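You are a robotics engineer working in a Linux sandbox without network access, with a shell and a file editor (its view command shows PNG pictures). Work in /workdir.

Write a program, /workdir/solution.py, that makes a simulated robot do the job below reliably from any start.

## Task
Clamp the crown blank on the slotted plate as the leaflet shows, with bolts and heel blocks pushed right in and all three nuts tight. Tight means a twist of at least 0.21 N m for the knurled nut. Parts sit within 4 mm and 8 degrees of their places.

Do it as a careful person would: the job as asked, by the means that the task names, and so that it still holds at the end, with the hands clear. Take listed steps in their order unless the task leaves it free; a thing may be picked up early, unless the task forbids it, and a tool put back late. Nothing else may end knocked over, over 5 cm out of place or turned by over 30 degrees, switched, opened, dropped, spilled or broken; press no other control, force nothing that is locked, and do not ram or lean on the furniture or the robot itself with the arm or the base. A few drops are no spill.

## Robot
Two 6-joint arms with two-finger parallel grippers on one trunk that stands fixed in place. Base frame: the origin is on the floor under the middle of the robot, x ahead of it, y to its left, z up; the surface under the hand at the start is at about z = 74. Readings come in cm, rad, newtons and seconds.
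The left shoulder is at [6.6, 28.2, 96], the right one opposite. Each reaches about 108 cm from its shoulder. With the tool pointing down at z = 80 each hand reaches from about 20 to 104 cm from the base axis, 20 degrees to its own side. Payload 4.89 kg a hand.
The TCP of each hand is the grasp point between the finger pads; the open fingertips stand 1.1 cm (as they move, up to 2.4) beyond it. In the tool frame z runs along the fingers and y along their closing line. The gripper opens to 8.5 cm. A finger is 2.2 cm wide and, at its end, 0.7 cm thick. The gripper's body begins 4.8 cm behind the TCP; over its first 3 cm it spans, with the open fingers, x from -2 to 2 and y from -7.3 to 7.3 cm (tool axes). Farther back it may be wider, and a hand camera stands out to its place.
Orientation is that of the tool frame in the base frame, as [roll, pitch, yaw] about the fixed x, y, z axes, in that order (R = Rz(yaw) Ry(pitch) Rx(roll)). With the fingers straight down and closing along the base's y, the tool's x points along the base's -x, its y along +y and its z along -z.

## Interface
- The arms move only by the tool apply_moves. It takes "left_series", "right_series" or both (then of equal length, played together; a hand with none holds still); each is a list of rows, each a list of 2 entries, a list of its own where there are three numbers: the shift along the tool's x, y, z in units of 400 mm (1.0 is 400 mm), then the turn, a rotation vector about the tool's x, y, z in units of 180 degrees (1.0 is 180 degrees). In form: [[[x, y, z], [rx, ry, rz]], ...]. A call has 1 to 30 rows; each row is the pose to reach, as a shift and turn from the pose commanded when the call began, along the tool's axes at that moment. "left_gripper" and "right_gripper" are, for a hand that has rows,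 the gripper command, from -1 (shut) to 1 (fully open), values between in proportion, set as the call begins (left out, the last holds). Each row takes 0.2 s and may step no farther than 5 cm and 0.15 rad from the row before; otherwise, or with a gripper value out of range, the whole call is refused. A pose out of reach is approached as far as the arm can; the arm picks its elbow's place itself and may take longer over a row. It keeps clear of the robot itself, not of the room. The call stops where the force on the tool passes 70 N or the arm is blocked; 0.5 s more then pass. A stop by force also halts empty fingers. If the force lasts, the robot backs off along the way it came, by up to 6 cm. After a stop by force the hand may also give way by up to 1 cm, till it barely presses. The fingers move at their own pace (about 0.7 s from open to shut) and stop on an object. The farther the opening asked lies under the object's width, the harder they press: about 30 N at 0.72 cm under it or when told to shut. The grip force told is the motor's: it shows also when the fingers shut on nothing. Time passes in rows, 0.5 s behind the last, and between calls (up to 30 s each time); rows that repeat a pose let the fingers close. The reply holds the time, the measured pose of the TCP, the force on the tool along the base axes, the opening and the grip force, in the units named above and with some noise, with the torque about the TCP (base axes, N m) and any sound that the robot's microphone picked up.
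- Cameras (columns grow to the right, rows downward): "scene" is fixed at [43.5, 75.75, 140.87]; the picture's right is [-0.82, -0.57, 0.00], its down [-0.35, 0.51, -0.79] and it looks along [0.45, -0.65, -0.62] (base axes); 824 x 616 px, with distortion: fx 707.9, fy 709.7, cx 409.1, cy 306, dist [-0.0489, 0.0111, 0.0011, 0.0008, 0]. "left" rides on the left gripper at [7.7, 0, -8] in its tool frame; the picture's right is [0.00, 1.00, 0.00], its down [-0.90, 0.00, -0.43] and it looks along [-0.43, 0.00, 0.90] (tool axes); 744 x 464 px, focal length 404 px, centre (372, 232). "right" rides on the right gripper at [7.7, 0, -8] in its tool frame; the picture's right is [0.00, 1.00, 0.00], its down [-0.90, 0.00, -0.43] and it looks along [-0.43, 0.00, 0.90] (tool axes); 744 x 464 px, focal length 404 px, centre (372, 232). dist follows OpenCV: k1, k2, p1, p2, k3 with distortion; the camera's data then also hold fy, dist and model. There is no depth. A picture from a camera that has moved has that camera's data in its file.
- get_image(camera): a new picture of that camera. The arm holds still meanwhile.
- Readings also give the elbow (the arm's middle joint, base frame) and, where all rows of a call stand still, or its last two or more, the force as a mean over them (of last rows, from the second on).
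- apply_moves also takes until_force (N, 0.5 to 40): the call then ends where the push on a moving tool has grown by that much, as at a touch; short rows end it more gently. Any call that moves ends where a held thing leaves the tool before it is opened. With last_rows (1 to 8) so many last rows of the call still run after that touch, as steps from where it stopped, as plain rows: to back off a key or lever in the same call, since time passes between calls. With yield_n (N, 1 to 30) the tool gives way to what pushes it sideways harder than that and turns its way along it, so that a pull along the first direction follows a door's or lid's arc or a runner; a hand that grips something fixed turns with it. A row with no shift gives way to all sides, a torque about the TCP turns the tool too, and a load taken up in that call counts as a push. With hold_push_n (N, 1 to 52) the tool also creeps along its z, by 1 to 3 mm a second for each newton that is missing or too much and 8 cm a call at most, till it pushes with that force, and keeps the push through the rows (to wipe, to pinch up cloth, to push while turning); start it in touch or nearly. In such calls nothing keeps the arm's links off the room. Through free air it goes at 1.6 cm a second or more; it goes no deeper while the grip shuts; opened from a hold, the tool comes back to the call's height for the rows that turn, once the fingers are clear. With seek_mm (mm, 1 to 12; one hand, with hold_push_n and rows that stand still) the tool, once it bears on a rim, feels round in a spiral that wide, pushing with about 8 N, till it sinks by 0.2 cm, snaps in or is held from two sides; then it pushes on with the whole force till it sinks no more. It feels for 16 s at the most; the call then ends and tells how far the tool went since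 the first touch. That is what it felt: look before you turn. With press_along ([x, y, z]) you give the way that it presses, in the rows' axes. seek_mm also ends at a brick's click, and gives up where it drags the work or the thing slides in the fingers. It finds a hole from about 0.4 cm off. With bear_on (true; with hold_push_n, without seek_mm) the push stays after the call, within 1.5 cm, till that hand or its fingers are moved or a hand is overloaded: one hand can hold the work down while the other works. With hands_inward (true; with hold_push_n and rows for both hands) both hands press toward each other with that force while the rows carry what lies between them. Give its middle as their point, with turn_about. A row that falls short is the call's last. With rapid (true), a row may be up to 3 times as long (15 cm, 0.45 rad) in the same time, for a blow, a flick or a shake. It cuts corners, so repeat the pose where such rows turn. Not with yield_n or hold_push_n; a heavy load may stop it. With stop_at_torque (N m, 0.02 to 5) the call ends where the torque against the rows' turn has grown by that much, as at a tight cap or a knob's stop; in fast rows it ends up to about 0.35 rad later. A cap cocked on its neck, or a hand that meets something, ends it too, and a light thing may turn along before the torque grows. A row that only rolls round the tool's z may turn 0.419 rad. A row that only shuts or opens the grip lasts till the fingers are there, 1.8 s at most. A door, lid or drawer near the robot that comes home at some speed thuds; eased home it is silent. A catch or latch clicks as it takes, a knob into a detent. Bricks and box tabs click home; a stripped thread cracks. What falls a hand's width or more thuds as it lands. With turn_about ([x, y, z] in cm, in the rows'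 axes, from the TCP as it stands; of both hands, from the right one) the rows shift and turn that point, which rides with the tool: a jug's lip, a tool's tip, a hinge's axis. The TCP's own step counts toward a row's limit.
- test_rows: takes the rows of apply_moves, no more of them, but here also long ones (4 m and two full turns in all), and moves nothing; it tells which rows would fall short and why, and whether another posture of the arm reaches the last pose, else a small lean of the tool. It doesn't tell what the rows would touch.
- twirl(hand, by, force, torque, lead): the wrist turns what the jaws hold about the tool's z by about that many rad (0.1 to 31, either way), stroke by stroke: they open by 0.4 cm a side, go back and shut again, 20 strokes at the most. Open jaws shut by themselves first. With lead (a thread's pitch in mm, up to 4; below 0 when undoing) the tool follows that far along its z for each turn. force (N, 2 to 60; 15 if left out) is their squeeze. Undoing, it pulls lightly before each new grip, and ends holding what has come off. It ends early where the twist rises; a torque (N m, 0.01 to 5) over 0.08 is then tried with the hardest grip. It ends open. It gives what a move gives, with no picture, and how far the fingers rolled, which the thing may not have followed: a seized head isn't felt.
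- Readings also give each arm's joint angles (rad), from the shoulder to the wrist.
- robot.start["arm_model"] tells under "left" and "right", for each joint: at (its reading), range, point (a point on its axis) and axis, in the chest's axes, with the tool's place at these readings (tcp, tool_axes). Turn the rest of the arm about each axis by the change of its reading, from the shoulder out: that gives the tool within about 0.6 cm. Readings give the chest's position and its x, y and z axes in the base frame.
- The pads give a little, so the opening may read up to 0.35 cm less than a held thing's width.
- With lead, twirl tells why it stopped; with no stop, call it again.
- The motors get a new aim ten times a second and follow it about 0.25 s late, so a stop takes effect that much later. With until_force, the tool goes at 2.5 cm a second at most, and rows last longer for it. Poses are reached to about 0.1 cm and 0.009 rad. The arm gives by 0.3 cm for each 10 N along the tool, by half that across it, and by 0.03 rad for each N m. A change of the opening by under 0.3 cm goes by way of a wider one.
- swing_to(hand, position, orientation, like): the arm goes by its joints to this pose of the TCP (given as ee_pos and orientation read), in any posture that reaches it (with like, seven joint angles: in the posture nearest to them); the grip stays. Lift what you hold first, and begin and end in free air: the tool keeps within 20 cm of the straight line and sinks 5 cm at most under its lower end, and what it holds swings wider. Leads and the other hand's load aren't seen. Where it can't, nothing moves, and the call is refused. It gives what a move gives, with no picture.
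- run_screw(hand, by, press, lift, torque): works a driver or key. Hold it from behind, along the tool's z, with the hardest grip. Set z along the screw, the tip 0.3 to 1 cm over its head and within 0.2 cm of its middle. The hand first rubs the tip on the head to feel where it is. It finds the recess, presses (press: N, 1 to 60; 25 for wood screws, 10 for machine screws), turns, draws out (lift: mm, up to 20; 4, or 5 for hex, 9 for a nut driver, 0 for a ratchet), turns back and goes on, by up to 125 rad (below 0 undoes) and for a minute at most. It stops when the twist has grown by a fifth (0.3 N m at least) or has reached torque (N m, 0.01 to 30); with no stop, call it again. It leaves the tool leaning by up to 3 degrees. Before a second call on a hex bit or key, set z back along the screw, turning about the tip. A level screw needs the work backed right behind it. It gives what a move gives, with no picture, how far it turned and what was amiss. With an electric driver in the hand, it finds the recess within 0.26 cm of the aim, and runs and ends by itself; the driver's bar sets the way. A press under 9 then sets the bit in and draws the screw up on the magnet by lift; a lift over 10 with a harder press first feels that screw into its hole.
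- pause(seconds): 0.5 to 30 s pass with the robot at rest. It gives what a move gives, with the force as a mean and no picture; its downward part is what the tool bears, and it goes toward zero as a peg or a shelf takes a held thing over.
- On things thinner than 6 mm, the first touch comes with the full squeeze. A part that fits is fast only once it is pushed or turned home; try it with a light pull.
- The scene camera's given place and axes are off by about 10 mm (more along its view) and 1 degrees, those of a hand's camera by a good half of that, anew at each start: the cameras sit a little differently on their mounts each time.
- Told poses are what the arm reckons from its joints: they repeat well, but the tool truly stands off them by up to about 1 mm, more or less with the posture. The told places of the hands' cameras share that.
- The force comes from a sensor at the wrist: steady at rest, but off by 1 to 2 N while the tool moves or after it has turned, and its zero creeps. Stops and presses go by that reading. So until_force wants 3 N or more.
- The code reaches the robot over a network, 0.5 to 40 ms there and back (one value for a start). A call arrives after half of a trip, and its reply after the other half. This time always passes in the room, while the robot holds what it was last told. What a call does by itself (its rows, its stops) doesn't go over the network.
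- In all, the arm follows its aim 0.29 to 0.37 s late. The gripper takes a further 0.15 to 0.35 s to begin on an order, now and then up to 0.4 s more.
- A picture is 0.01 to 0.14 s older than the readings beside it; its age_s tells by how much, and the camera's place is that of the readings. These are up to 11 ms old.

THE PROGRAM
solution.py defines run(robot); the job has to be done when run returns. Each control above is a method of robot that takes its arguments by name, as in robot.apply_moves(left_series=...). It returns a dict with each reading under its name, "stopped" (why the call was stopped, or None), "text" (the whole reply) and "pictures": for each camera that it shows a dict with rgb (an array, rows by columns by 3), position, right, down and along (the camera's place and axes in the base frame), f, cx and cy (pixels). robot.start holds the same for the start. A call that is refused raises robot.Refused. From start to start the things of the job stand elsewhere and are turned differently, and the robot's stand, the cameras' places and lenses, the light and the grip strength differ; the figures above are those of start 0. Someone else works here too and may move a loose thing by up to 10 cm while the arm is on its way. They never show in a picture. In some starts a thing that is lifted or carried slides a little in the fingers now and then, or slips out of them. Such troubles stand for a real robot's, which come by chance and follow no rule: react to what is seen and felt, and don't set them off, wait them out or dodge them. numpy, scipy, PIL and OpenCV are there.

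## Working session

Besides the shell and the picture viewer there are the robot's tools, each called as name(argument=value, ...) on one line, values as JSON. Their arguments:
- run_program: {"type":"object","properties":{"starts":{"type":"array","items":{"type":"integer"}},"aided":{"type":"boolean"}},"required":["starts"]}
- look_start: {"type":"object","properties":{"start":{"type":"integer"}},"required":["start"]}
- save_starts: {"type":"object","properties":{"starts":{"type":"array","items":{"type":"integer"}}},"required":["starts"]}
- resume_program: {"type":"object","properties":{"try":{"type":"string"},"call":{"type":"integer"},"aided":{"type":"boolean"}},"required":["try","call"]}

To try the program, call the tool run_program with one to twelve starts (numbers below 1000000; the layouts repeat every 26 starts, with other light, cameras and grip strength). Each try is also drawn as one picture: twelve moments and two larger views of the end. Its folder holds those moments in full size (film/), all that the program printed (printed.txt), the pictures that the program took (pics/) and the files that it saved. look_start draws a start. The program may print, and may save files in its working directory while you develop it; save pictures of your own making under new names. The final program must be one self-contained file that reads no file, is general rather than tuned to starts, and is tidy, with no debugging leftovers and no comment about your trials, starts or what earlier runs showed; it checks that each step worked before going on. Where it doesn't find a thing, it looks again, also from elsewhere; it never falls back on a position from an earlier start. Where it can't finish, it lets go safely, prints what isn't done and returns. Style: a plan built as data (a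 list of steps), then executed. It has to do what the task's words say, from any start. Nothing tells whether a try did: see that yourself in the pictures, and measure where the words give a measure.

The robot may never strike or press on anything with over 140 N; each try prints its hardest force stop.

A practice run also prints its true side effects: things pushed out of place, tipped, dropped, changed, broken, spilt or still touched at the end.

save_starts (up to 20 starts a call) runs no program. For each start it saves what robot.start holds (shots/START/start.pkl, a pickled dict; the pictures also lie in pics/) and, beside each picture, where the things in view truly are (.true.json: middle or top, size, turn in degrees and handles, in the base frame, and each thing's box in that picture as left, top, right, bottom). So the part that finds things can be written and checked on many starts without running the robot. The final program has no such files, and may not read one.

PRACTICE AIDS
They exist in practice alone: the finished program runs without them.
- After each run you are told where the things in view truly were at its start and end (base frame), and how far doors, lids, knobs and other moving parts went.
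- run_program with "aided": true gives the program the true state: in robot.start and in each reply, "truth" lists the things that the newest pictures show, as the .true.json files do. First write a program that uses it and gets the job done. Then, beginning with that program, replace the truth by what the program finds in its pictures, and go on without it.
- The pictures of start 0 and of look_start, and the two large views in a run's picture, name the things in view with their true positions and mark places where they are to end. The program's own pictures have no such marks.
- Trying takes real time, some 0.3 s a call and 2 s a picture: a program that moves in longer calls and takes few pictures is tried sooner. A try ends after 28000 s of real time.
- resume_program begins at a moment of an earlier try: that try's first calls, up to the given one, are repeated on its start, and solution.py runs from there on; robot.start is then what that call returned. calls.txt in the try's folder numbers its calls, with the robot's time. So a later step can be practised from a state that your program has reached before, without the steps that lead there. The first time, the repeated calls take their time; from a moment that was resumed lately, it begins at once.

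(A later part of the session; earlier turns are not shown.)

```bash
cd /workdir && ls && wc -l src/*.py && cat mk.py && cat dev/drop.py
```

```text
__pycache__
all.py
c.py
d.py
dev
ed.py
g.sh
geo.py
keep
lib.py
mk.py
mk.sh
mont.py
n.py
o.sh
par.sh
pics
rl.py
runs
s.py
shots
solution.py
src
start0
t1.py
t10.py
t11.py
t12.py
t13.py
t14.py
t15.py
t16.py
t17.py
t18.py
t19.py
t2.py
t20.py
t21.py
t22.py
t23.py
t24.py
t25.py
t3.py
t4.py
t5.py
t6.py
t7.py
t8.py
t9.py
tr.py
v
x0.pkl
x1.pkl
x2.pkl
  116 src/a_geometry.py
   92 src/b_shapes.py
  243 src/c_catalogue.py
  207 src/d_vision.py
  127 src/e_arm.py
  315 src/f_world.py
  282 src/g_planning.py
  407 src/h_job.py
   63 src/i_plan.py
 1852 total
# mk.py [final] [stop=TEXT] [exp=FILE] [resume=TRYDIR:N]
import sys,glob,pickle,base64,zlib,py_compile
o=dict(a.split('=',1) if '=' in a else (a,1) for a in sys.argv[1:])
s=''.join(open(f).read() for f in sorted(glob.glob('src/[a-z]_*.py')))
if 'final' not in o:
    s+=open('dev/wrap.py').read()
    if 'stop' in o: s+=f"_D.STOP={o['stop']!r}\n"
    if 'exp' in o: s+=open(f"dev/{o['exp']}.py").read()+"\n_D.EXP=exp\n"
    if 'resume' in o:
        d,n=o['resume'].split(':'); L=pickle.load(open(glob.glob(f'runs/{d}')[0]+'/log.pkl','rb')); n=int(n)
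        s+=f"_D.RESUME={base64.b64encode(zlib.compress(pickle.dumps((n,L['states'][n][1]))))!r}\n"
open('solution.py','w').write(s); py_compile.compile('solution.py',doraise=True)
# dev stress: lets carried parts fall at random
_rng=np.random.default_rng(); _play=Arm.play
def _dplay(a,poses,gap=None,**k):
    f=_sys._getframe; j=_D.job
    if j.load and f(1).f_code.co_name=='move' and f(2).f_code.co_name=='travel' and f(3).f_code.co_name=='bring' and len(poses)>5 and _rng.random()<(.3 if f(3).f_locals["move"].final else .03):
        n=min(len(poses),7) if _rng.random()<.25 else _rng.integers(4,len(poses)+1)
        _play(a,poses[:n-3]); _play(a,poses[n-3:n],a.gap+.7); _p('DROP',j.load.kind.name,a.pose[:3,3].round(1)); _play(a,[a.pose],0)
        raise Setback('slipped')
    return _play(a,poses,gap,**k)
Arm.play=_dplay
def exp(j,R): j.withdraw(0)
_nf=[0]; _lf=Job.look_for
def _lf2(j,kind,attempt):
    _lf(j,kind,attempt); _nf[0]=_nf[0]+1 if not j.world.loose(kind) else 0
    if _nf[0]>=2: raise _Stop
Job.look_for=_lf2
```

```bash
cd /workdir && cat src/a_geometry.py src/b_shapes.py src/c_catalogue.py
```

```text
"""Clamps the crown blank on the slotted plate, in the order that the leaflet shows.

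The hand cameras are calibrated on the plate and find the parts by colour and outline.
PLAN, at the end of the file, lists the steps; each is repeated till its check passes.
"""

from dataclasses import dataclass, replace
from functools import cached_property, lru_cache
from itertools import product

import cv2
import numpy as np
from scipy.spatial import ConvexHull
from scipy.spatial.transform import Rotation

# ------------------------------------------------------------------ geometry
# Lengths are in cm, angles in rad, poses are 4 x 4 matrices.

PI = np.pi
rad = np.radians
UP = np.array([0.0, 0.0, 1.0])


def norm(v):
    return np.sqrt(np.einsum("...i,...i", v, v))


def unit(v):
    v = np.asarray(v, float)
    return v / np.maximum(norm(v), 1e-9)[..., None]


def wrap(angle, period=2 * PI):
    return (angle + period / 2) % period - period / 2


def ramp(value, zero, one):
    return np.clip((value - zero) / (one - zero), 0, 1)


def pose(position=(0, 0, 0), rotvec=(0, 0, 0)):
    T = np.eye(4)
    T[:3, :3] = cv2.Rodrigues(np.array(rotvec, float))[0]
    T[:3, 3] = position
    return T


def about_z(angle):
    return pose(rotvec=(0, 0, angle))


def inverse(T):
    inv = np.eye(4)
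    inv[:3, :3] = T[:3, :3].T
    inv[:3, 3] = -T[:3, :3].T @ T[:3, 3]
    return inv


def apply(T, points):
    return np.asarray(points, float) @ T[:3, :3].T + T[:3, 3]


def shifted(T, by):
    T = T.copy()
    T[..., :3, 3] += by
    return T


def raised(T, by):
    return shifted(T, by * UP)


def turned(T, rotvec, centre):
    """T turned about a point; both are given in the frame that T is given in."""
    return pose(centre, rotvec) @ shifted(T, -np.asarray(centre))


def rotvec_of(T):
    return Rotation.from_matrix(T[:3, :3]).as_rotvec()


def yaw_of(T):
    return np.arctan2(T[1, 0], T[0, 0])


def lean_of(T):
    return np.arccos(np.clip(T[2, 2], -1, 1))


def apart(A, B):
    """Distance and angle between two poses."""
    return norm(A[:3, 3] - B[:3, 3]), norm(rotvec_of(inverse(A) @ B))


def between(A, B, share):
    T = A @ pose(rotvec=share * rotvec_of(inverse(A) @ B))
    T[:3, 3] = A[:3, 3] + share * (B[:3, 3] - A[:3, 3])
    return T


def circle(radius, count, at=(0, 0)):
    angle = 2 * PI * np.arange(count) / count
    return np.c_[np.cos(angle), np.sin(angle)] * radius + at


def oblong(length, width, bevel=0.0):
    """Corners of a rectangle, anticlockwise, cut off by a bevel."""
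    x, y = length / 2, width / 2
    half = [(x, y - bevel), (x - bevel, y), (bevel - x, y), (-x, y - bevel)] if bevel else [(x, y), (-x, y)]
    return np.r_[half, np.negative(half)]


def at_height(outline, *heights):
    return np.vstack([np.c_[outline, np.full(len(outline), z)] for z in heights])


# -------------------------------------------------------------------- shapes

class Shape:
    """A union of convex solids, with points along the edges that a camera can see."""

    def __init__(self, spacing=0.12):
        self.spacing = spacing
        self.corners = []
        self.planes = []
        self.barrels = []
        self.points = np.zeros((0, 3))
        self.tangents = np.zeros((0, 3))

    def steps(self, length):
        count = max(1, int(length / self.spacing + 0.37))
        return (np.arange(count)[:, None] + 0.5) / count

    def line(self, a, b):
        a, b = np.array(a, float), np.array(b, float)
        share = self.steps(norm(b - a))
        self.points = np.r_[self.points, a + share * (b - a)]
        self.tangents = np.r_[self.tangents, np.tile(unit(b - a), (len(share), 1))]
        return self

    def ring(self, radius, z, at=(0, 0), arc=(0, 2 * PI)):
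        angle = arc[0] + (arc[1] - arc[0]) * self.steps((arc[1] - arc[0]) * min(radius, np.sqrt(radius)))
        outward = np.c_[np.cos(angle), np.sin(angle), 0 * angle]
        self.points = np.r_[self.points, radius * outward + [*at, z]]
        self.tangents = np.r_[self.tangents, np.cross(UP, outward)]
        return self

    def solid(self, corners):
        self.corners.append(np.array(corners, float))
        self.planes.append(np.unique(ConvexHull(corners).equations.round(6), axis=0))
        return self

    def prism(self, outline, z0, z1):
        low, high = at_height(outline, z0), at_height(outline, z1)
        for i in range(len(low)):
            self.line(low[i - 1], low[i]).line(high[i - 1], high[i]).line(low[i], high[i])
        return self.solid(np.r_[low, high])

    def barrel(self, radius, z0, z1, bevel=0.0, at=(0, 0)):
        self.barrels.append((radius, (*at, z0) + self.steps(z1 - z0) * (z1 - bevel - z0) * UP))
        rims = [(radius, z0), (radius, z1 - bevel)] + [(radius - bevel, z1)] * bool(bevel)
        for r, z in rims:
            self.ring(r, z, at)
        sides = 4 * int(4 + radius)
        return self.solid(np.vstack([at_height(circle(r, sides, at), z) for r, z in rims]))

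    @cached_property
    def hull(self):
        return np.vstack(self.corners)

    @cached_property
    def middle(self):
        return (self.hull.min(0) + self.hull.max(0)) / 2

    @cached_property
    def radius(self):
        return norm(self.hull - self.middle).max()

    def edges(self, eye):
        """Edge points and their tangents, with the flanks of the barrels as seen from eye."""
        points, tangents = [self.points], [self.tangents]
        for radius, axis in self.barrels:
            x, y, _ = eye - axis[0]
            spread = np.arccos(radius / max(np.hypot(x, y), radius))
            for angle in np.arctan2(y, x) + np.array([-spread, spread]):
                points.append(axis + (radius * np.cos(angle), radius * np.sin(angle), 0))
                tangents.append(0 * axis + UP)
        return np.vstack(points), np.vstack(tangents)

    def entries(self, eye, points, grow=-0.02):
        """For each solid, at what share of the way from eye to each point it begins; inf if it is missed."""
        rays, found = (points - eye).astype(np.float32), []
        for planes in self.planes:
            slope = planes[:, :3].astype(np.float32) @ rays.T + 1e-12
            share = (grow - planes[:, :3] @ eye - planes[:, 3]).astype(np.float32)[:, None] / slope
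            enter = np.where(slope < 0, share, 0).max(0)
            leave = np.where(slope > 0, share, np.inf).min(0)
            found.append(np.where(enter < leave, enter, np.inf))
        return np.array(found)

    def hides(self, eye, points, grow=-0.02):
        return self.entries(eye, points, grow).min(0) < 1

    def distance(self, points):
        """A lower bound of the distance from the shape; below zero inside it."""
        return np.min([(planes[:, :3] @ points.T + planes[:, 3:]).max(0) for planes in self.planes], 0)


# ------------------------------------------------------ the things of the job
# A thing's frame has its origin under it, where it stands, and z up.

ROUND = 24                      # a round thing is tried in so many turns
RIM, PLATE_TOP = 1.2, 3.0       # heights of the green base and of the plate
NUT_HOME = 7.3                  # height of a nut that is run down
SLOTS = 2 * PI / 3 * np.arange(3)
ON_FOOT, ON_HEAD = (0, 0, -1), (0, 0, 1)


@dataclass(frozen=True)
class Pinch:
    """A pair of faces or flanks by which a part can be held."""
    point: tuple
    width: float
    face: tuple                 # length and height of what a pad can touch
    turns: tuple = (0,)         # of the closing line about z, from the part's y, in degrees
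    cost: float = 0.0
    endwise: bool = False       # the closing line runs along the part's z instead

    def frames(self):
        return [pose(self.point, rad(turn) * UP) @ pose(rotvec=(PI / 2 * self.endwise, 0, 0)) for turn in self.turns]


@dataclass(eq=False)
class Kind:
    name: str
    shape: Shape
    colours: tuple = ()         # one for each solid; the last is looked for
    count: int = 1
    symmetry: int = 1
    downs: tuple = (ON_FOOT,)   # what may point down when it lies on a flat
    pinches: tuple = ()
    makeshifts: tuple = ()      # pinches that only serve to get it out of an awkward pose

    @cached_property
    def turns(self):
        return np.array([about_z(2 * PI * k / self.symmetry) for k in range(self.symmetry)])

    @cached_property
    def sag(self):
        """How far it can slide down in the fingers without leaving them."""
        return self.shape.hull[:, 2].max() - self.pinches[0].point[2] + 0.9

    def resting(self, down):
        """Its pose on a flat, with its middle over the origin."""
        axis = np.cross(down, -UP) if any(down[:2]) else (0, 1, 0)
        T = pose(rotvec=unit(axis) * np.arccos(-unit(down)[2]))
        return shifted(T, -np.r_[apply(T, self.shape.middle)[:2], apply(T, self.shape.hull)[:, 2].min()])

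    def all_round(self, down):
        return [about_z(2 * PI * k / ROUND) @ self.resting(down)
                for k in range(ROUND if any(down[:2]) else ROUND // self.symmetry)]

    @cached_property
    def rests(self):
        return [rest for down in self.downs for rest in self.all_round(down)]

    @cached_property
    def slants(self):
        """What may point down when it leans on something."""
        sides = [(1, 0), (0, 1), (-1, 0)][:max(1, 4 - self.symmetry)]
        return tuple((x, y, -1 / np.tan(lean)) for (x, y), lean in product(sides, rad(range(20, 180, 20))))


def plate_shape():
    shape = Shape(0.15).barrel(1.15, PLATE_TOP, 5.4, 0.24).ring(12.3, RIM)
    shape.solid(at_height(circle(12.3, 48), 0, RIM)).solid(at_height(circle(9.5, 48), RIM, PLATE_TOP - 0.04))
    for angle in SLOTS:
        slot = about_z(angle)
        for z, notch in ((PLATE_TOP - 0.04, 0.076), (RIM, 0.132)):
            shape.ring(9.5, z, arc=(angle + notch, angle + SLOTS[1] - notch))
        side = np.array([(9.47, 0.72), (9.08, 0.52), (4.42, 0.52)])
        lips = apply(slot, at_height(np.r_[side, side[::-1] * (1, -1)], PLATE_TOP))
        for a, b in zip(lips, lips[1:]):
            shape.line(a, b)
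        shape.ring(0.58, PLATE_TOP, -3.1 * slot[:2, 0])
        shape.solid(at_height(circle(0.7, 8, -11 * slot[:2, 0]), RIM, RIM + 0.6))
    return shape


CUPS = [(-2.3, y) for y in (-5.2, 0, 5.2)]
PEGS = [(1.92, y) for y in (-5.2, 0, 5.2)]


def rack_shape():
    shape = Shape(0.3).prism(oblong(7.75, 15.1), 0, 0.95)
    for cup, peg in zip(CUPS, PEGS):
        shape.barrel(0.9, 0.95, 2.3, at=cup).ring(0.53, 2.3, cup)
        shape.solid(at_height(circle(0.8, 12, peg), 0.95, 1.8))
    return shape


def tee_foot(length, neck, height):
    return Shape().prism(oblong(length, 1.81, 0.15), 0, 0.73).prism(oblong(neck, 1.0, 0.13), 0.73, height)


PLATE = Kind("slotted plate", plate_shape(), symmetry=3)
LEAFLET = Kind("leaflet", Shape().solid([(x, y, z) for x, z in ((0, 0), (0, 0.7), (15, 26.7), (21, 0))
                                         for y in (-21.2, 21.2)]))
RACK = Kind("rack", rack_shape(), ("pale",) * 7)
BUTTON = Kind(
    "rest button", Shape(0.1).solid(at_height(circle(0.38, 8), 0, 1)).barrel(0.5, 0.05, 1.25).barrel(0.8, 1.19, 2.19, 0.08),
    ("brass",) * 3, count=3, symmetry=ROUND, downs=(ON_FOOT, (1, 0, -0.27), (1, 0, 0), ON_HEAD),
    pinches=(Pinch((0, 0, 1.7), 1.58, (0, 1.0)),),
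    makeshifts=(Pinch((0, 0, 0.5), 0.96, (0, 1.0)), Pinch((0, 0, 1.1), 2.2, (0.7, 0.7), cost=1, endwise=True)))
BLANK = Kind(
    "crown blank", Shape().barrel(4.18, 0, 1.53).barrel(2.59, 1.53, 3.72).ring(1.21, 0).ring(1.21, 3.73),
    ("pale",) * 2, symmetry=ROUND, downs=(ON_FOOT, (1, 0, -1.5), (1, 0, 0.73), ON_HEAD),
    pinches=(Pinch((0, 0, 2.7), 5.2, (0, 2.2)),),
    makeshifts=(Pinch((3.4, 0, 0.77), 1.53, (1.4, 2.0), cost=2, endwise=True), Pinch((0, 0, 0.77), 8.36, (0, 1.5), cost=3)))
BOLT = Kind(
    "tee bolt", tee_foot(2.4, 2.1, 1.6).barrel(0.48, 1.6, 5.2).barrel(0.44, 5.2, 7.9), ("dark",) * 4,
    count=3, symmetry=2, downs=(ON_FOOT, (0, 1, 0.066), (1, 0, 0.108)),
    pinches=tuple(Pinch((0, 0, z), 0.96, (0, 2.0), tuple(range(0, 180, 15)), cost)
                  for z, cost in ((3.0, 0), (4.0, 0.8))),
    makeshifts=(*(Pinch((0, 0, z), 0.92, (0, 2.0), (0, 90), z - 4) for z in (5.5, 7.0)),
                Pinch((0, 0, 0.37), 1.81, (2.0, 0.7), cost=2), Pinch((0, 0, 0.37), 2.4, (1.5, 0.7), (90,), 2),
                Pinch((0, 0, 3.95), 7.9, (0.7, 0.7), cost=4, endwise=True)))
HEEL = Kind(
    "heel block", tee_foot(2.2, 1.9, 1.8).prism(oblong(2.16, 2.36), 1.8, 4.3), ("dark", "dark", "blue"),
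    count=3, symmetry=2, downs=(ON_FOOT, (1, 0, 0), (0, 1, 0), ON_HEAD),
    pinches=(Pinch((0, 0, 3.1), 2.4, (1.6, 2.0)), Pinch((0, 0, 3.1), 2.2, (1.6, 2.0), (90,))),
    makeshifts=(Pinch((0, 0, 2.15), 4.3, (1.8, 1.5), cost=1, endwise=True),))
STRAP = Kind(
    "strap clamp",
    Shape().prism([(3.3, 1.2), (-1.3, 1.2), (-2.5, 0.6), (-2.5, -0.6), (-1.3, -1.2), (3.3, -1.2)], 0, 1.4)
    .ring(0.6, 1.39), ("dark",),
    count=3, downs=(ON_FOOT, (0, 1, 0), (0, -1, 0)),
    pinches=(Pinch((0.5, 0, 0.7), 2.4, (1.6, 1.4), (0, 180)), Pinch((2.2, 0, 0.7), 2.4, (1.6, 1.4), (0, 180), 1),
             Pinch((0.4, 0, 0.7), 5.8, (1.2, 1.4), (90, 270), 2)),
    makeshifts=tuple(Pinch((x, 0, 0.7), 1.4, (1.6, 1.6), cost=abs(x - 0.5), endwise=True) for x in (-1.4, 0.5, 2.4)))
WASHER = Kind(
    "washer", Shape(0.1).barrel(1.18, 0, 0.41).ring(0.59, 0.41), ("pale",),
    count=3, symmetry=ROUND, pinches=(Pinch((0, 0, 0.2), 2.4, (0, 0.4)),),
    makeshifts=(Pinch((0.5, 0, 0.2), 0.41, (1.2, 1.6), cost=1, endwise=True),))
NUT = Kind(
    "knurled nut", Shape(0.1).barrel(0.95, 0, 0.5).barrel(1.34, 0.5, 1.62).ring(0.55, 0).ring(0.55, 1.62),
    ("brass",) * 2, count=3, symmetry=ROUND, downs=(ON_FOOT, (1, 0, -0.78), (1, 0, 0), ON_HEAD),
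    pinches=(Pinch((0, 0, 1.05), 2.8, (0, 1.1)),),
    makeshifts=(Pinch((0, 0, 0.81), 1.62, (1.6, 1.6), cost=1, endwise=True),))
MOVABLE = (RACK, BLANK, HEEL, STRAP, BOLT, NUT, BUTTON, WASHER)
CARRIERS = (PLATE, RACK, BLANK)


@dataclass(frozen=True)
class Seat:
    """Where a part belongs, along a slot's line, and how it gets there."""
    radius: float
    height: float
    entry: float = 0.0          # so far above the seat it meets its hole or pin
    drop: float = 0.0           # so far above the seat it is let go
    run: float = 0.0            # so far it is slid along the slot
    turn: float = 0.0           # so far it is screwed on before it is let go

    def pose(self, plate, slot):
        return plate @ about_z(SLOTS[slot]) @ pose((self.radius, 0, self.height))

    def way(self, plate, slot):
        """The part's poses from the end of its way down till it is let go."""
        shares = (0, 0.5, 1) if self.run or self.turn else (1,)
        return np.array([self.pose(plate, slot) @ pose(((1 - share) * self.run, 0, self.drop), -share * self.turn * UP)
                         for share in shares])


ON_TABLE = Seat(0, 0)
SEATS = {
    BUTTON: Seat(-3.1, 1.8, entry=1.2, drop=0.35),
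    BLANK: Seat(0, 3.98, entry=1.45),
    BOLT: Seat(5.62, RIM, run=5.35),
    HEEL: Seat(7.92, RIM, run=3.0),
    STRAP: Seat(5.62, 5.5, entry=3.6),
    WASHER: Seat(5.62, 6.9, entry=2.2, drop=0.7),
    NUT: Seat(5.62, 8.05, entry=1.05, turn=1.5),
}


@dataclass(eq=False)
class Thing:
    kind: Kind
    pose: np.ndarray
    fixed: bool = False         # it belongs to the room or is already in its place
    score: float = 1.0          # how well the pictures bear it out

    @property
    def middle(self):
        return apply(self.pose, self.kind.shape.middle)

    @property
    def hull(self):
        return apply(self.pose, self.kind.shape.hull)

    def distance(self, points):
        return self.kind.shape.distance(apply(inverse(self.pose), points))


# ------------------------------------------------------------------- the hand

WIDE_OPEN = 8.5
SLACK = 0.9                     # the fingers come and go opened so much wider than the part
TOOL_DOWN = pose(rotvec=(0, PI, 0))
CAMERA_MOUNT = pose((7.7, 0, -8.1), (0, -0.445, 0)) @ about_z(PI / 2)


def tool_pose(position, heading=0.0, tilt=0.0):
    """Fingers down, with their tips swung toward the heading by tilt and the camera behind them."""
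    return pose(position, (0, 0, heading)) @ pose(rotvec=(0, -tilt, 0)) @ TOOL_DOWN


def fingertip(gap):
    """How far the tips stand beyond the TCP; they swing on links."""
    return np.sqrt(5.65 ** 2 - (gap / 2 - 0.72) ** 2) - 3.37


def finger_shape(gap):
    """The fingers as their camera sees them, with the edges of the pads."""
    shape, inner, outer, tip = Shape(0.08), gap / 2, gap / 2 + 0.69, fingertip(gap)
    for side in (1, -1):
        for a, b in (((1.03, inner + 0.1, -0.14), (1.03, outer - 0.1, -0.14)), ((0.8, inner, 0), (-0.8, inner, 0)),
                     ((-1.08, inner, -0.3), (-1.08, inner, -3.4)), ((1.08, outer, -0.3), (1.08, outer, -3.4))):
            shape.line(*(np.array([a, b]) * (1, side, 1) + tip * UP))
        for half, profile in ((1.12, ((0, 0), (0.75, 0), (0.75, 3.8), (0, 3.8))),
                              (0.9, ((0.7, 0.4), (1.4, 0.6), (2.0, 3.8), (0.7, 3.8))),
                              (2.0, ((0.1, 3.7), (1.4, 3.7), (1.6, 7), (-inner * 0.6, 7))),
                              (1.2, ((0, 3.4), (2.0, 3.4), (3.5, 4.5), (6.4, 8), (0, 8)))):
            shape.solid([(x, side * (inner + y), tip - back) for x in (-half, half) for y, back in profile])
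    return shape


@lru_cache(maxsize=None)
def hand_balls(gap):
    """Balls (x, y, z, radius) in the tool frame that stand for the hand, from this gap to SLACK wider."""
    finger = [(x, y, 0, 0) for x in np.linspace(-1.08, 1.08, 5) for y in (0, 0.72)]
    finger += [(x, y, back, 0) for x in (-1.1, 1.1) for y in (0, 0.72) for back in (0.7, 1.4, 2.1, 3)]
    finger += [(x, 1.45, back, 0) for x in (-0.8, 0, 0.8) for back in (0.7, 1.6, 2.5)]
    finger += [(-1.2, 0.9, 4.5, 0.9), (1.2, 0.9, 4.5, 0.9), (0, 1.3, 3.3, 0.9), (0, 2.2, 4.8, 1.3)]
    balls = [(x, gap / 2 + y + SLACK / 2 * (y > 0), fingertip(gap) - back, r) for x, y, back, r in finger]
    balls += [(0, 5.5, -6.5, 2.0), (0, 2, -7.5, 2.4), (8.8, 0.8, -10.2, 3.0)]
    balls += [(x, -y, z, r) for x, y, z, r in balls]
    balls += [(5.5, 0, -12.2, 2.0), (-4.7, 0, -11.5, 3.2)]
    return np.array(balls + [(0, 0, -11, 4.8), (0, 0, -15, 5.0), (0, 0, -19, 5.0), (0, 0, -24.2, 6.5)])
```

```bash
cd /workdir && cat src/d_vision.py src/e_arm.py
```

```text
# --------------------------------------------------------------------- seeing

COLOURS = ("wood", "brass", "blue", "green", "dark", "pale")


def tints(image):
    """Redness, yellowness and lightness of each pixel."""
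    red, green, blue = cv2.split(np.log(image + 8))
    return np.dstack([red - green, green - blue, green])


def table_tint(tint, usual):
    wood = tint[(abs(tint - (0.22, 0.31, 5)) < (0.13, 0.14, 0.9)).all(-1)]
    return np.median(wood, 0) if wood.size > 0.03 * tint.size else usual


def colour_layers(image, tint):
    """How well each pixel fits each of COLOURS, from its tint against the table's."""
    red, yellow, light = cv2.split(tint.astype(np.float32))
    glare = ramp(image[..., :2].min(-1), 212, 232) * ramp(light, 0.12, 0.22)
    wood = ramp(abs(red), 0.14, 0.07) * ramp(abs(yellow), 0.18, 0.1) * ramp(abs(light + 0.15), 0.6, 0.4)
    brass = np.maximum(ramp(yellow - 1.2 * np.minimum(red, 0) * (light > 0.2), 0.12, 0.3),
                       glare * ramp(yellow, -0.25, -0.1))
    blue = ramp(yellow, -0.4, -0.52)
    green = ramp(red, -0.24, -0.34) * ramp(yellow, -0.36, -0.26)
    plain = (1 - green) * (1 - blue) * (1 - brass)
    dark = plain * ramp(light + 1.2 * np.minimum(yellow, 0), -0.4, -0.7)
    pale = plain * ramp(yellow, -0.08, -0.17) * ramp(light, -0.7, -0.3)
    return np.dstack([wood, brass, blue, green, dark, pale])


class Picture:
    """A picture of a hand camera. Its place follows the arm's latest calibration."""

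    def __init__(self, arm, shot):
        self.arm, self.fingers = arm, finger_shape(arm.gap)
        self.focal, self.centre = shot["f"], np.array([shot["cx"], shot["cy"]]) - 0.5
        axes = Rotation.from_matrix(np.c_[shot["right"], shot["down"], shot["along"]])
        self.told = pose(shot["position"], axes.as_rotvec()) @ inverse(CAMERA_MOUNT)
        self.image = cv2.GaussianBlur(np.asarray(shot["rgb"], np.float32), (0, 0), 0.6)
        self.grain = np.median(norm(np.diff(self.image[::8], axis=1)))
        tint = tints(self.image)
        arm.table_tint = table_tint(tint[::4, ::4], arm.table_tint)
        self.layers = colour_layers(self.image, tint - arm.table_tint).astype(np.float16)
        self.open = ~self.mask(self.fingers, self.tool, 3)
        self.open[:4] = self.open[-4:] = self.open[:, :4] = self.open[:, -4:] = False

    @property
    def tool(self):
        return self.arm.frame @ self.told

    @property
    def camera(self):
        return self.tool @ self.arm.mount

    @property
    def eye(self):
        return self.camera[:3, 3]

    def project(self, points):
        local = apply(inverse(self.camera), points)
        return local[..., :2] / np.maximum(local[..., 2:], 0.5) * self.focal + self.centre

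    def rays(self, pixels):
        return np.c_[(np.atleast_2d(pixels) - self.centre) / self.focal,
                     np.ones(np.size(pixels) // 2)] @ self.camera[:3, :3].T

    def scale(self, point):
        """Pixels to the cm at this point."""
        return self.focal / max(apply(inverse(self.camera), point)[2], 1)

    def index(self, pixels):
        column, row = np.moveaxis(np.rint(pixels).astype(int), -1, 0)
        return row.clip(0, self.image.shape[0] - 1), column.clip(0, self.image.shape[1] - 1)

    def layer(self, colour):
        return self.layers[..., COLOURS.index(colour)]

    def mask(self, shape, T, margin=0):
        mask = np.zeros(self.image.shape[:2], np.uint8)
        for corners in shape.corners:
            cv2.fillConvexPoly(mask, cv2.convexHull(np.rint(self.project(apply(T, corners))).astype(np.int32)), 1)
        return cv2.dilate(mask, np.ones((2 * margin + 1,) * 2)) > 0

    def sees(self, points, others=()):
        """Which points are in the picture and hidden neither by the fingers nor by the other things."""
        seen, eye = self.open[self.index(self.project(points))], self.eye
        rays = unit(points - eye)
        for thing in others:
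            toward = thing.middle - eye
            if (toward @ toward - (rays[seen] @ toward) ** 2 < thing.kind.shape.radius ** 2).any():
                local = inverse(thing.pose)
                seen[seen] = ~thing.kind.shape.hides(apply(local, eye), apply(local, (points - 0.4 * rays)[seen]))
        return seen

    def outline(self, shape, T):
        """The edge points that face the camera, with their pixels and the normals there."""
        eye = apply(inverse(T), self.eye)
        points, tangents = shape.edges(eye)
        facing = ~shape.hides(eye, points)
        return self.trace(apply(T, points[facing]), tangents[facing] @ T[:3, :3].T)

    def trace(self, points, tangents):
        pixels = self.project(points)
        return points, pixels, unit(self.project(points + 0.01 * tangents) - pixels)[:, ::-1] * (1, -1)

    def match(self, outline, keep, reach):
        """Seeks an edge within reach (px) of each kept point.

        Gives the points, the px that each goes along its normal per cm, the offsets found and their weights.
        """
        points, pixels, normals = (values[keep] for values in outline)
        if not len(points):
            return points, points, np.zeros(0), np.zeros(0)
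        across = np.arange(-reach - 1, reach + 1.1, 0.5)
        line = pixels[:, None] + normals[:, None] * across[:, None]
        along = normals[:, None, ::-1] * (1, -1)
        strips = [cv2.remap(self.image, (line + k * along).astype(np.float32), None, cv2.INTER_CUBIC,
                            borderMode=cv2.BORDER_REPLICATE) for k in (-0.75, 0.75)]
        profile, sideways = (strips[0] + strips[1]) / 2, norm(strips[0] - strips[1])[:, 2:-2] / 1.5
        contrast = norm(profile[:, 2:] - profile[:, :-2])
        before, here, after = contrast[:, :-2], contrast[:, 1:-1], contrast[:, 2:]
        merit = here * (here >= before) * (here >= after) * np.exp(-(across[2:-2] / reach) ** 2)
        best = np.arange(len(points)), merit.argmax(1)
        bend = np.minimum(before[best] - 2 * here[best] + after[best], -1e-6)
        offsets = across[2:-2][best[1]] + np.clip(0.25 * (before[best] - after[best]) / bend, -0.5, 0.5)
        slopes = np.c_[normals * self.focal, -(normals * (pixels - self.centre)).sum(1)]
        slopes = slopes / apply(inverse(self.camera), points)[:, 2:] @ self.camera[:3, :3].T
        weights = ramp(here[best] - 2 * self.grain, 0.5, 4) * ramp(sideways[best] / (here[best] + 0.1), 0.7, 0.35)
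        return points, slopes, offsets, weights * (merit[best] > 0)

    def edges(self, shape, T, reach, others=()):
        outline = self.outline(shape, T)
        return self.match(outline, self.sees(outline[0], others), reach)

    def finger_edges(self, reach):
        outline = self.trace(apply(self.tool, self.fingers.points), self.fingers.tangents @ self.tool[:3, :3].T)
        return self.match(outline, (abs(outline[1] - self.centre) < self.centre - 8).all(1), reach)

    def probes(self, kind, T, width):
        """Pairs of pixels astride the thing's edges, with the colours due there (-1 beside the thing)."""
        points, pixels, normals = (values[::len(values) // 60 + 1] for values in self.outline(kind.shape, T))
        pairs = pixels + np.multiply.outer((-1, 1), normals) * max(1.6, width * self.scale(T[:3, 3]))
        local = inverse(T)
        ends = apply(local, self.eye + self.rays(pairs.reshape(-1, 2)))
        entries = kind.shape.entries(apply(local, self.eye), ends, 0)
        colours = np.array([COLOURS.index(colour) for colour in kind.colours])[entries.argmin(0)]
        return points, pairs, np.where(np.isfinite(entries.min(0)), colours, -1).reshape(2, -1)

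    def best_shift(self, kind, T, shifts):
        """Of these shifts (px) of the thing, the one that suits the picture best, and how well."""
        _, pairs, due = self.probes(kind, T, 0.16)
        at = self.index(pairs + shifts[:, None, None])
        inside, seen = due >= 0, self.open[at]
        colour = self.layers[(*at, np.where(inside, due, COLOURS.index(kind.colours[-1])))] * seen
        tones = self.image[at]
        contrast = ramp(abs(tones[:, 0] - tones[:, 1]).sum(-1), 12, 60) * seen.all(1)
        weights = np.where(inside, 1 / max(inside.sum(), 1), -0.5 / max((~inside).sum(), 1))
        merit = (colour * weights).sum((1, 2)) + contrast.mean(1)
        return shifts[merit.argmax()], merit.max()

    def likeness(self, kind, T, others=()):
        """How well edges and colours bear the thing out (0 to 1), and what share of it is in view."""
        outline = self.outline(kind.shape, T)
        seen = self.sees(outline[0], others)
        points, pairs, due = self.probes(kind, T, 0.16)
        inside = (due >= 0) & self.sees(points, others)
        if seen.sum() < 10 or inside.sum() < 4:
            return 0.0, 0.0
        _, _, offsets, weights = self.match(outline, seen, 2)
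        support = np.mean(weights * np.exp(-(offsets / np.hypot(1.1, 0.05 * self.scale(T[:3, 3]))) ** 2))
        fill = self.layers[(*self.index(pairs[inside]), due[inside])].astype(float).mean()
        return support * (0.3 + 0.7 * ramp(fill, 0.1, 0.7)), seen.mean()


def motion_rows(points, slopes, centre, axes):
    """How the offsets change with a shift along the axes and a turn about them through centre."""
    return np.c_[slopes @ axes, np.cross(points - centre, slopes) @ axes]


def robust_step(rows, offsets, weights, reach, spread, moved):
    """Least squares that discounts stray edges and holds the whole move to about spread."""
    step, stiffness = np.zeros(len(spread)), np.maximum(spread, 1e-6) ** -2.0
    for tolerance in np.array([2, 2, 2, 1, 1, 1, 1]) * reach / 5:
        trust = weights / (1 + ((offsets - rows @ step) / tolerance) ** 2)
        step = np.linalg.solve(rows.T * trust @ rows + np.diag(stiffness), rows.T @ (trust * offsets) - stiffness * moved)
    return step


FLAT = (0.5, 0.5, 0, 0, 0, 0.2)
FREE = (0.5, 0.5, 0.5, 0.2, 0.2, 0.2)


def fit(shape, T, pictures, spread=FLAT, reaches=(5, 3, 2), others=(), axes=np.eye(3)):
    """Moves T till the shape's edges lie on those of the pictures. spread: how far it may go and turn."""
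    moved = np.zeros(6)
    for reach in reaches:
        found = [picture.edges(shape, T, reach, others) for picture in pictures]
        points, slopes, offsets, weights = map(np.concatenate, zip(*found))
        centre = apply(T, shape.middle)
        step = robust_step(motion_rows(points, slopes, centre, axes), offsets,
                           weights * 30 / (weights.sum() + 60), reach, spread, moved)
        T = shifted(turned(T, axes @ step[3:], centre), axes @ step[:3])
        moved += step
    return T


# ------------------------------------------------------------------- the arms

class Setback(Exception):
    """Something did not go as planned."""


FULL_STRETCH = 81.1             # of upper arm and forearm, less a margin
FULL_ROLL = 2.95                # of the last joint, less a margin


class Arm:
    """One arm with its hand and camera. Poses are those of the TCP."""

    def __init__(self, robot, side):
        self.robot, self.side, self.sign = robot, side, 1 if side == "left" else -1
        self.base = np.add(robot.start["chest position"], robot.start["arm_model"][side]["point"][0])
        self.frame = np.eye(4)          # from what this arm reckons to the frame that both share
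        self.mount = CAMERA_MOUNT
        self.lag = np.zeros(3)          # from the told pose to the one that the camera's data give
        self.table_tint = np.array([0.19, 0.3, 4.9])
        self.rest = tool_pose(self.base + (44, 6 * self.sign, 9))
        self.read(robot.start)

    def read(self, reply):
        readings = {name: reply[f"{self.side}_{name}"] for name in
                    ("ee_pos", "orientation", "ft_force", "wrist_torque", "finger_gap", "finger_force")}
        self.told = pose(readings["ee_pos"], Rotation.from_euler("xyz", readings["orientation"]).as_rotvec())
        self.force, self.torque = np.array(readings["ft_force"]), np.array(readings["wrist_torque"])
        self.gap, self.squeeze = readings["finger_gap"], readings["finger_force"]

    @property
    def pose(self):
        return self.frame @ shifted(self.told, self.lag)

    def look(self):
        picture = Picture(self, self.robot.get_image(camera=self.side)["pictures"][self.side])
        self.lag = picture.told[:3, 3] - self.told[:3, 3]
        return picture

    def posture(self, poses):
        """For these poses: the arm's stretch, the last joint's angle and the places of two wrist joints."""
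        wrist = poses[..., :3, 3] - 24.2 * poses[..., :3, 2]
        out = wrist - self.base
        heading = np.arctan2(out[..., 1], out[..., 0]) + self.sign * np.arcsin(13.4 / np.maximum(norm(out[..., :2]), 14))
        across = np.stack([-np.sin(heading), np.cos(heading), 0 * heading], -1)
        ahead = unit(np.cross(poses[..., :3, 2], across))
        joints = np.stack([wrist - 10 * ahead, wrist - 10 * ahead + 13.4 * self.sign * across], -2)
        roll = np.arctan2(-(ahead * poses[..., :3, 1]).sum(-1), -(ahead * poses[..., :3, 0]).sum(-1))
        return norm(joints[..., 1, :] - self.base), roll, joints

    def strain(self, poses):
        """How awkward these poses are; inf where they are out of reach."""
        stretch, roll, _ = self.posture(poses)
        lean = np.arccos(np.clip(-poses[..., 2, 2], -1, 1))
        able = (stretch < FULL_STRETCH) & (abs(roll) < FULL_ROLL) & (lean < rad(56))
        able &= self.sign * poses[..., 1, 3] > -24
        return np.where(able, (lean / rad(30)) ** 2 + 0.6 * ramp(stretch, 78, FULL_STRETCH) + 0.12 * abs(roll), np.inf)

    def heading_to(self, point):
        return np.arctan2(point[1] - self.base[1], point[0] - self.base[0])

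    def within_reach(self, T):
        for _ in range(3):
            excess = max(0, self.posture(T)[0] - FULL_STRETCH - 0.1)
            T = shifted(T, excess * unit((self.base - T[:3, 3]) * (1, 1, 0)))
        return T

    def viewpoint(self, point, distance, heading, slant):
        """The pose from which the camera sees the point above the fingers, at this slant from the vertical."""
        T = tool_pose(point, heading, slant - 0.29)
        return self.within_reach(T @ pose(-CAMERA_MOUNT[:3, 3] - distance * np.array([-np.sin(0.29), 0, np.cos(0.29)])))

    def route(self, A, B, step=4.5):
        """Poses from A to B, which turn the way that the last joint can go."""
        first, last = self.posture(A)[1], self.posture(B)[1]
        A, B = A @ about_z(first), B @ about_z(last)
        distance, angle = apart(A, B)
        count = int(max(distance / step, (angle + abs(last - first)) / 0.14)) + 1
        return [self.within_reach(between(A, B, share) @ about_z(-first - share * (last - first)))
                for share in np.arange(1, count + 1) / count]

    def play(self, poses, gap=None, **options):
        """Goes through the poses. Gives the reason if it stopped short, else None."""
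        if gap is not None:
            options[f"{self.side}_gripper"] = float(np.clip(2 * gap / WIDE_OPEN - 1, -1, 1))
        for first in range(0, len(poses), 30):
            steps = inverse(self.pose) @ np.array(poses[first:first + 30])
            rows = [[(step[:3, 3] / 40).tolist(), (rotvec_of(step) / PI).tolist()] for step in steps]
            reply = self.robot.apply_moves(**{f"{self.side}_series": rows}, **options)
            self.read(reply)
            if "left the tool" in (reply["stopped"] or ""):
                raise Setback("the part slipped out of the fingers")
            if reply["stopped"] or "out of reach" in reply["text"]:
                return reply["stopped"] or "out of reach"
        return None

    def move(self, *corners, gap=None, step=4.5):
        """Goes through free air, with a short halt at each corner."""
        poses, last = [], self.pose
        for corner in map(self.within_reach, corners):
            if sum(apart(last, corner)) > 0.02:
                poses += poses[-1:] + self.route(last, corner, step)
                last = corner
        stopped = self.play(poses or [last], gap)
        if stopped:
            raise Setback(stopped)

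    def feel(self, T, way=-UP, force=5, **options):
        """Goes along a line to T till something pushes back. Gives how far short it stopped."""
        def shortfall():
            return (T - self.pose)[:3, 3] @ way
        rest = np.arange(0, 30) * 0.2 + np.arange(-6, 24).clip(0) * 0.3
        self.play([shifted(T, -left * way) for left in rest[::-1] if left <= max(shortfall(), 0)],
                  until_force=force, **options)
        return shortfall()

    def turn(self, angle, centre, step=0.4, **options):
        """Turns the hand clockwise about an upright line; only a plain roll can take long steps."""
        axis, centre, step = ((self.pose[:3, 2], self.pose[:3, 3], step) if self.pose[2, 2] < -0.999
                              else (-UP, centre, min(step, 0.14)))
        count = int(abs(angle) / step) + 1
        return self.play([turned(self.pose, angle * k / count * axis, centre) for k in range(1, count + 1)], **options)

    def set_gap(self, gap):
        self.play([self.pose], gap)
```

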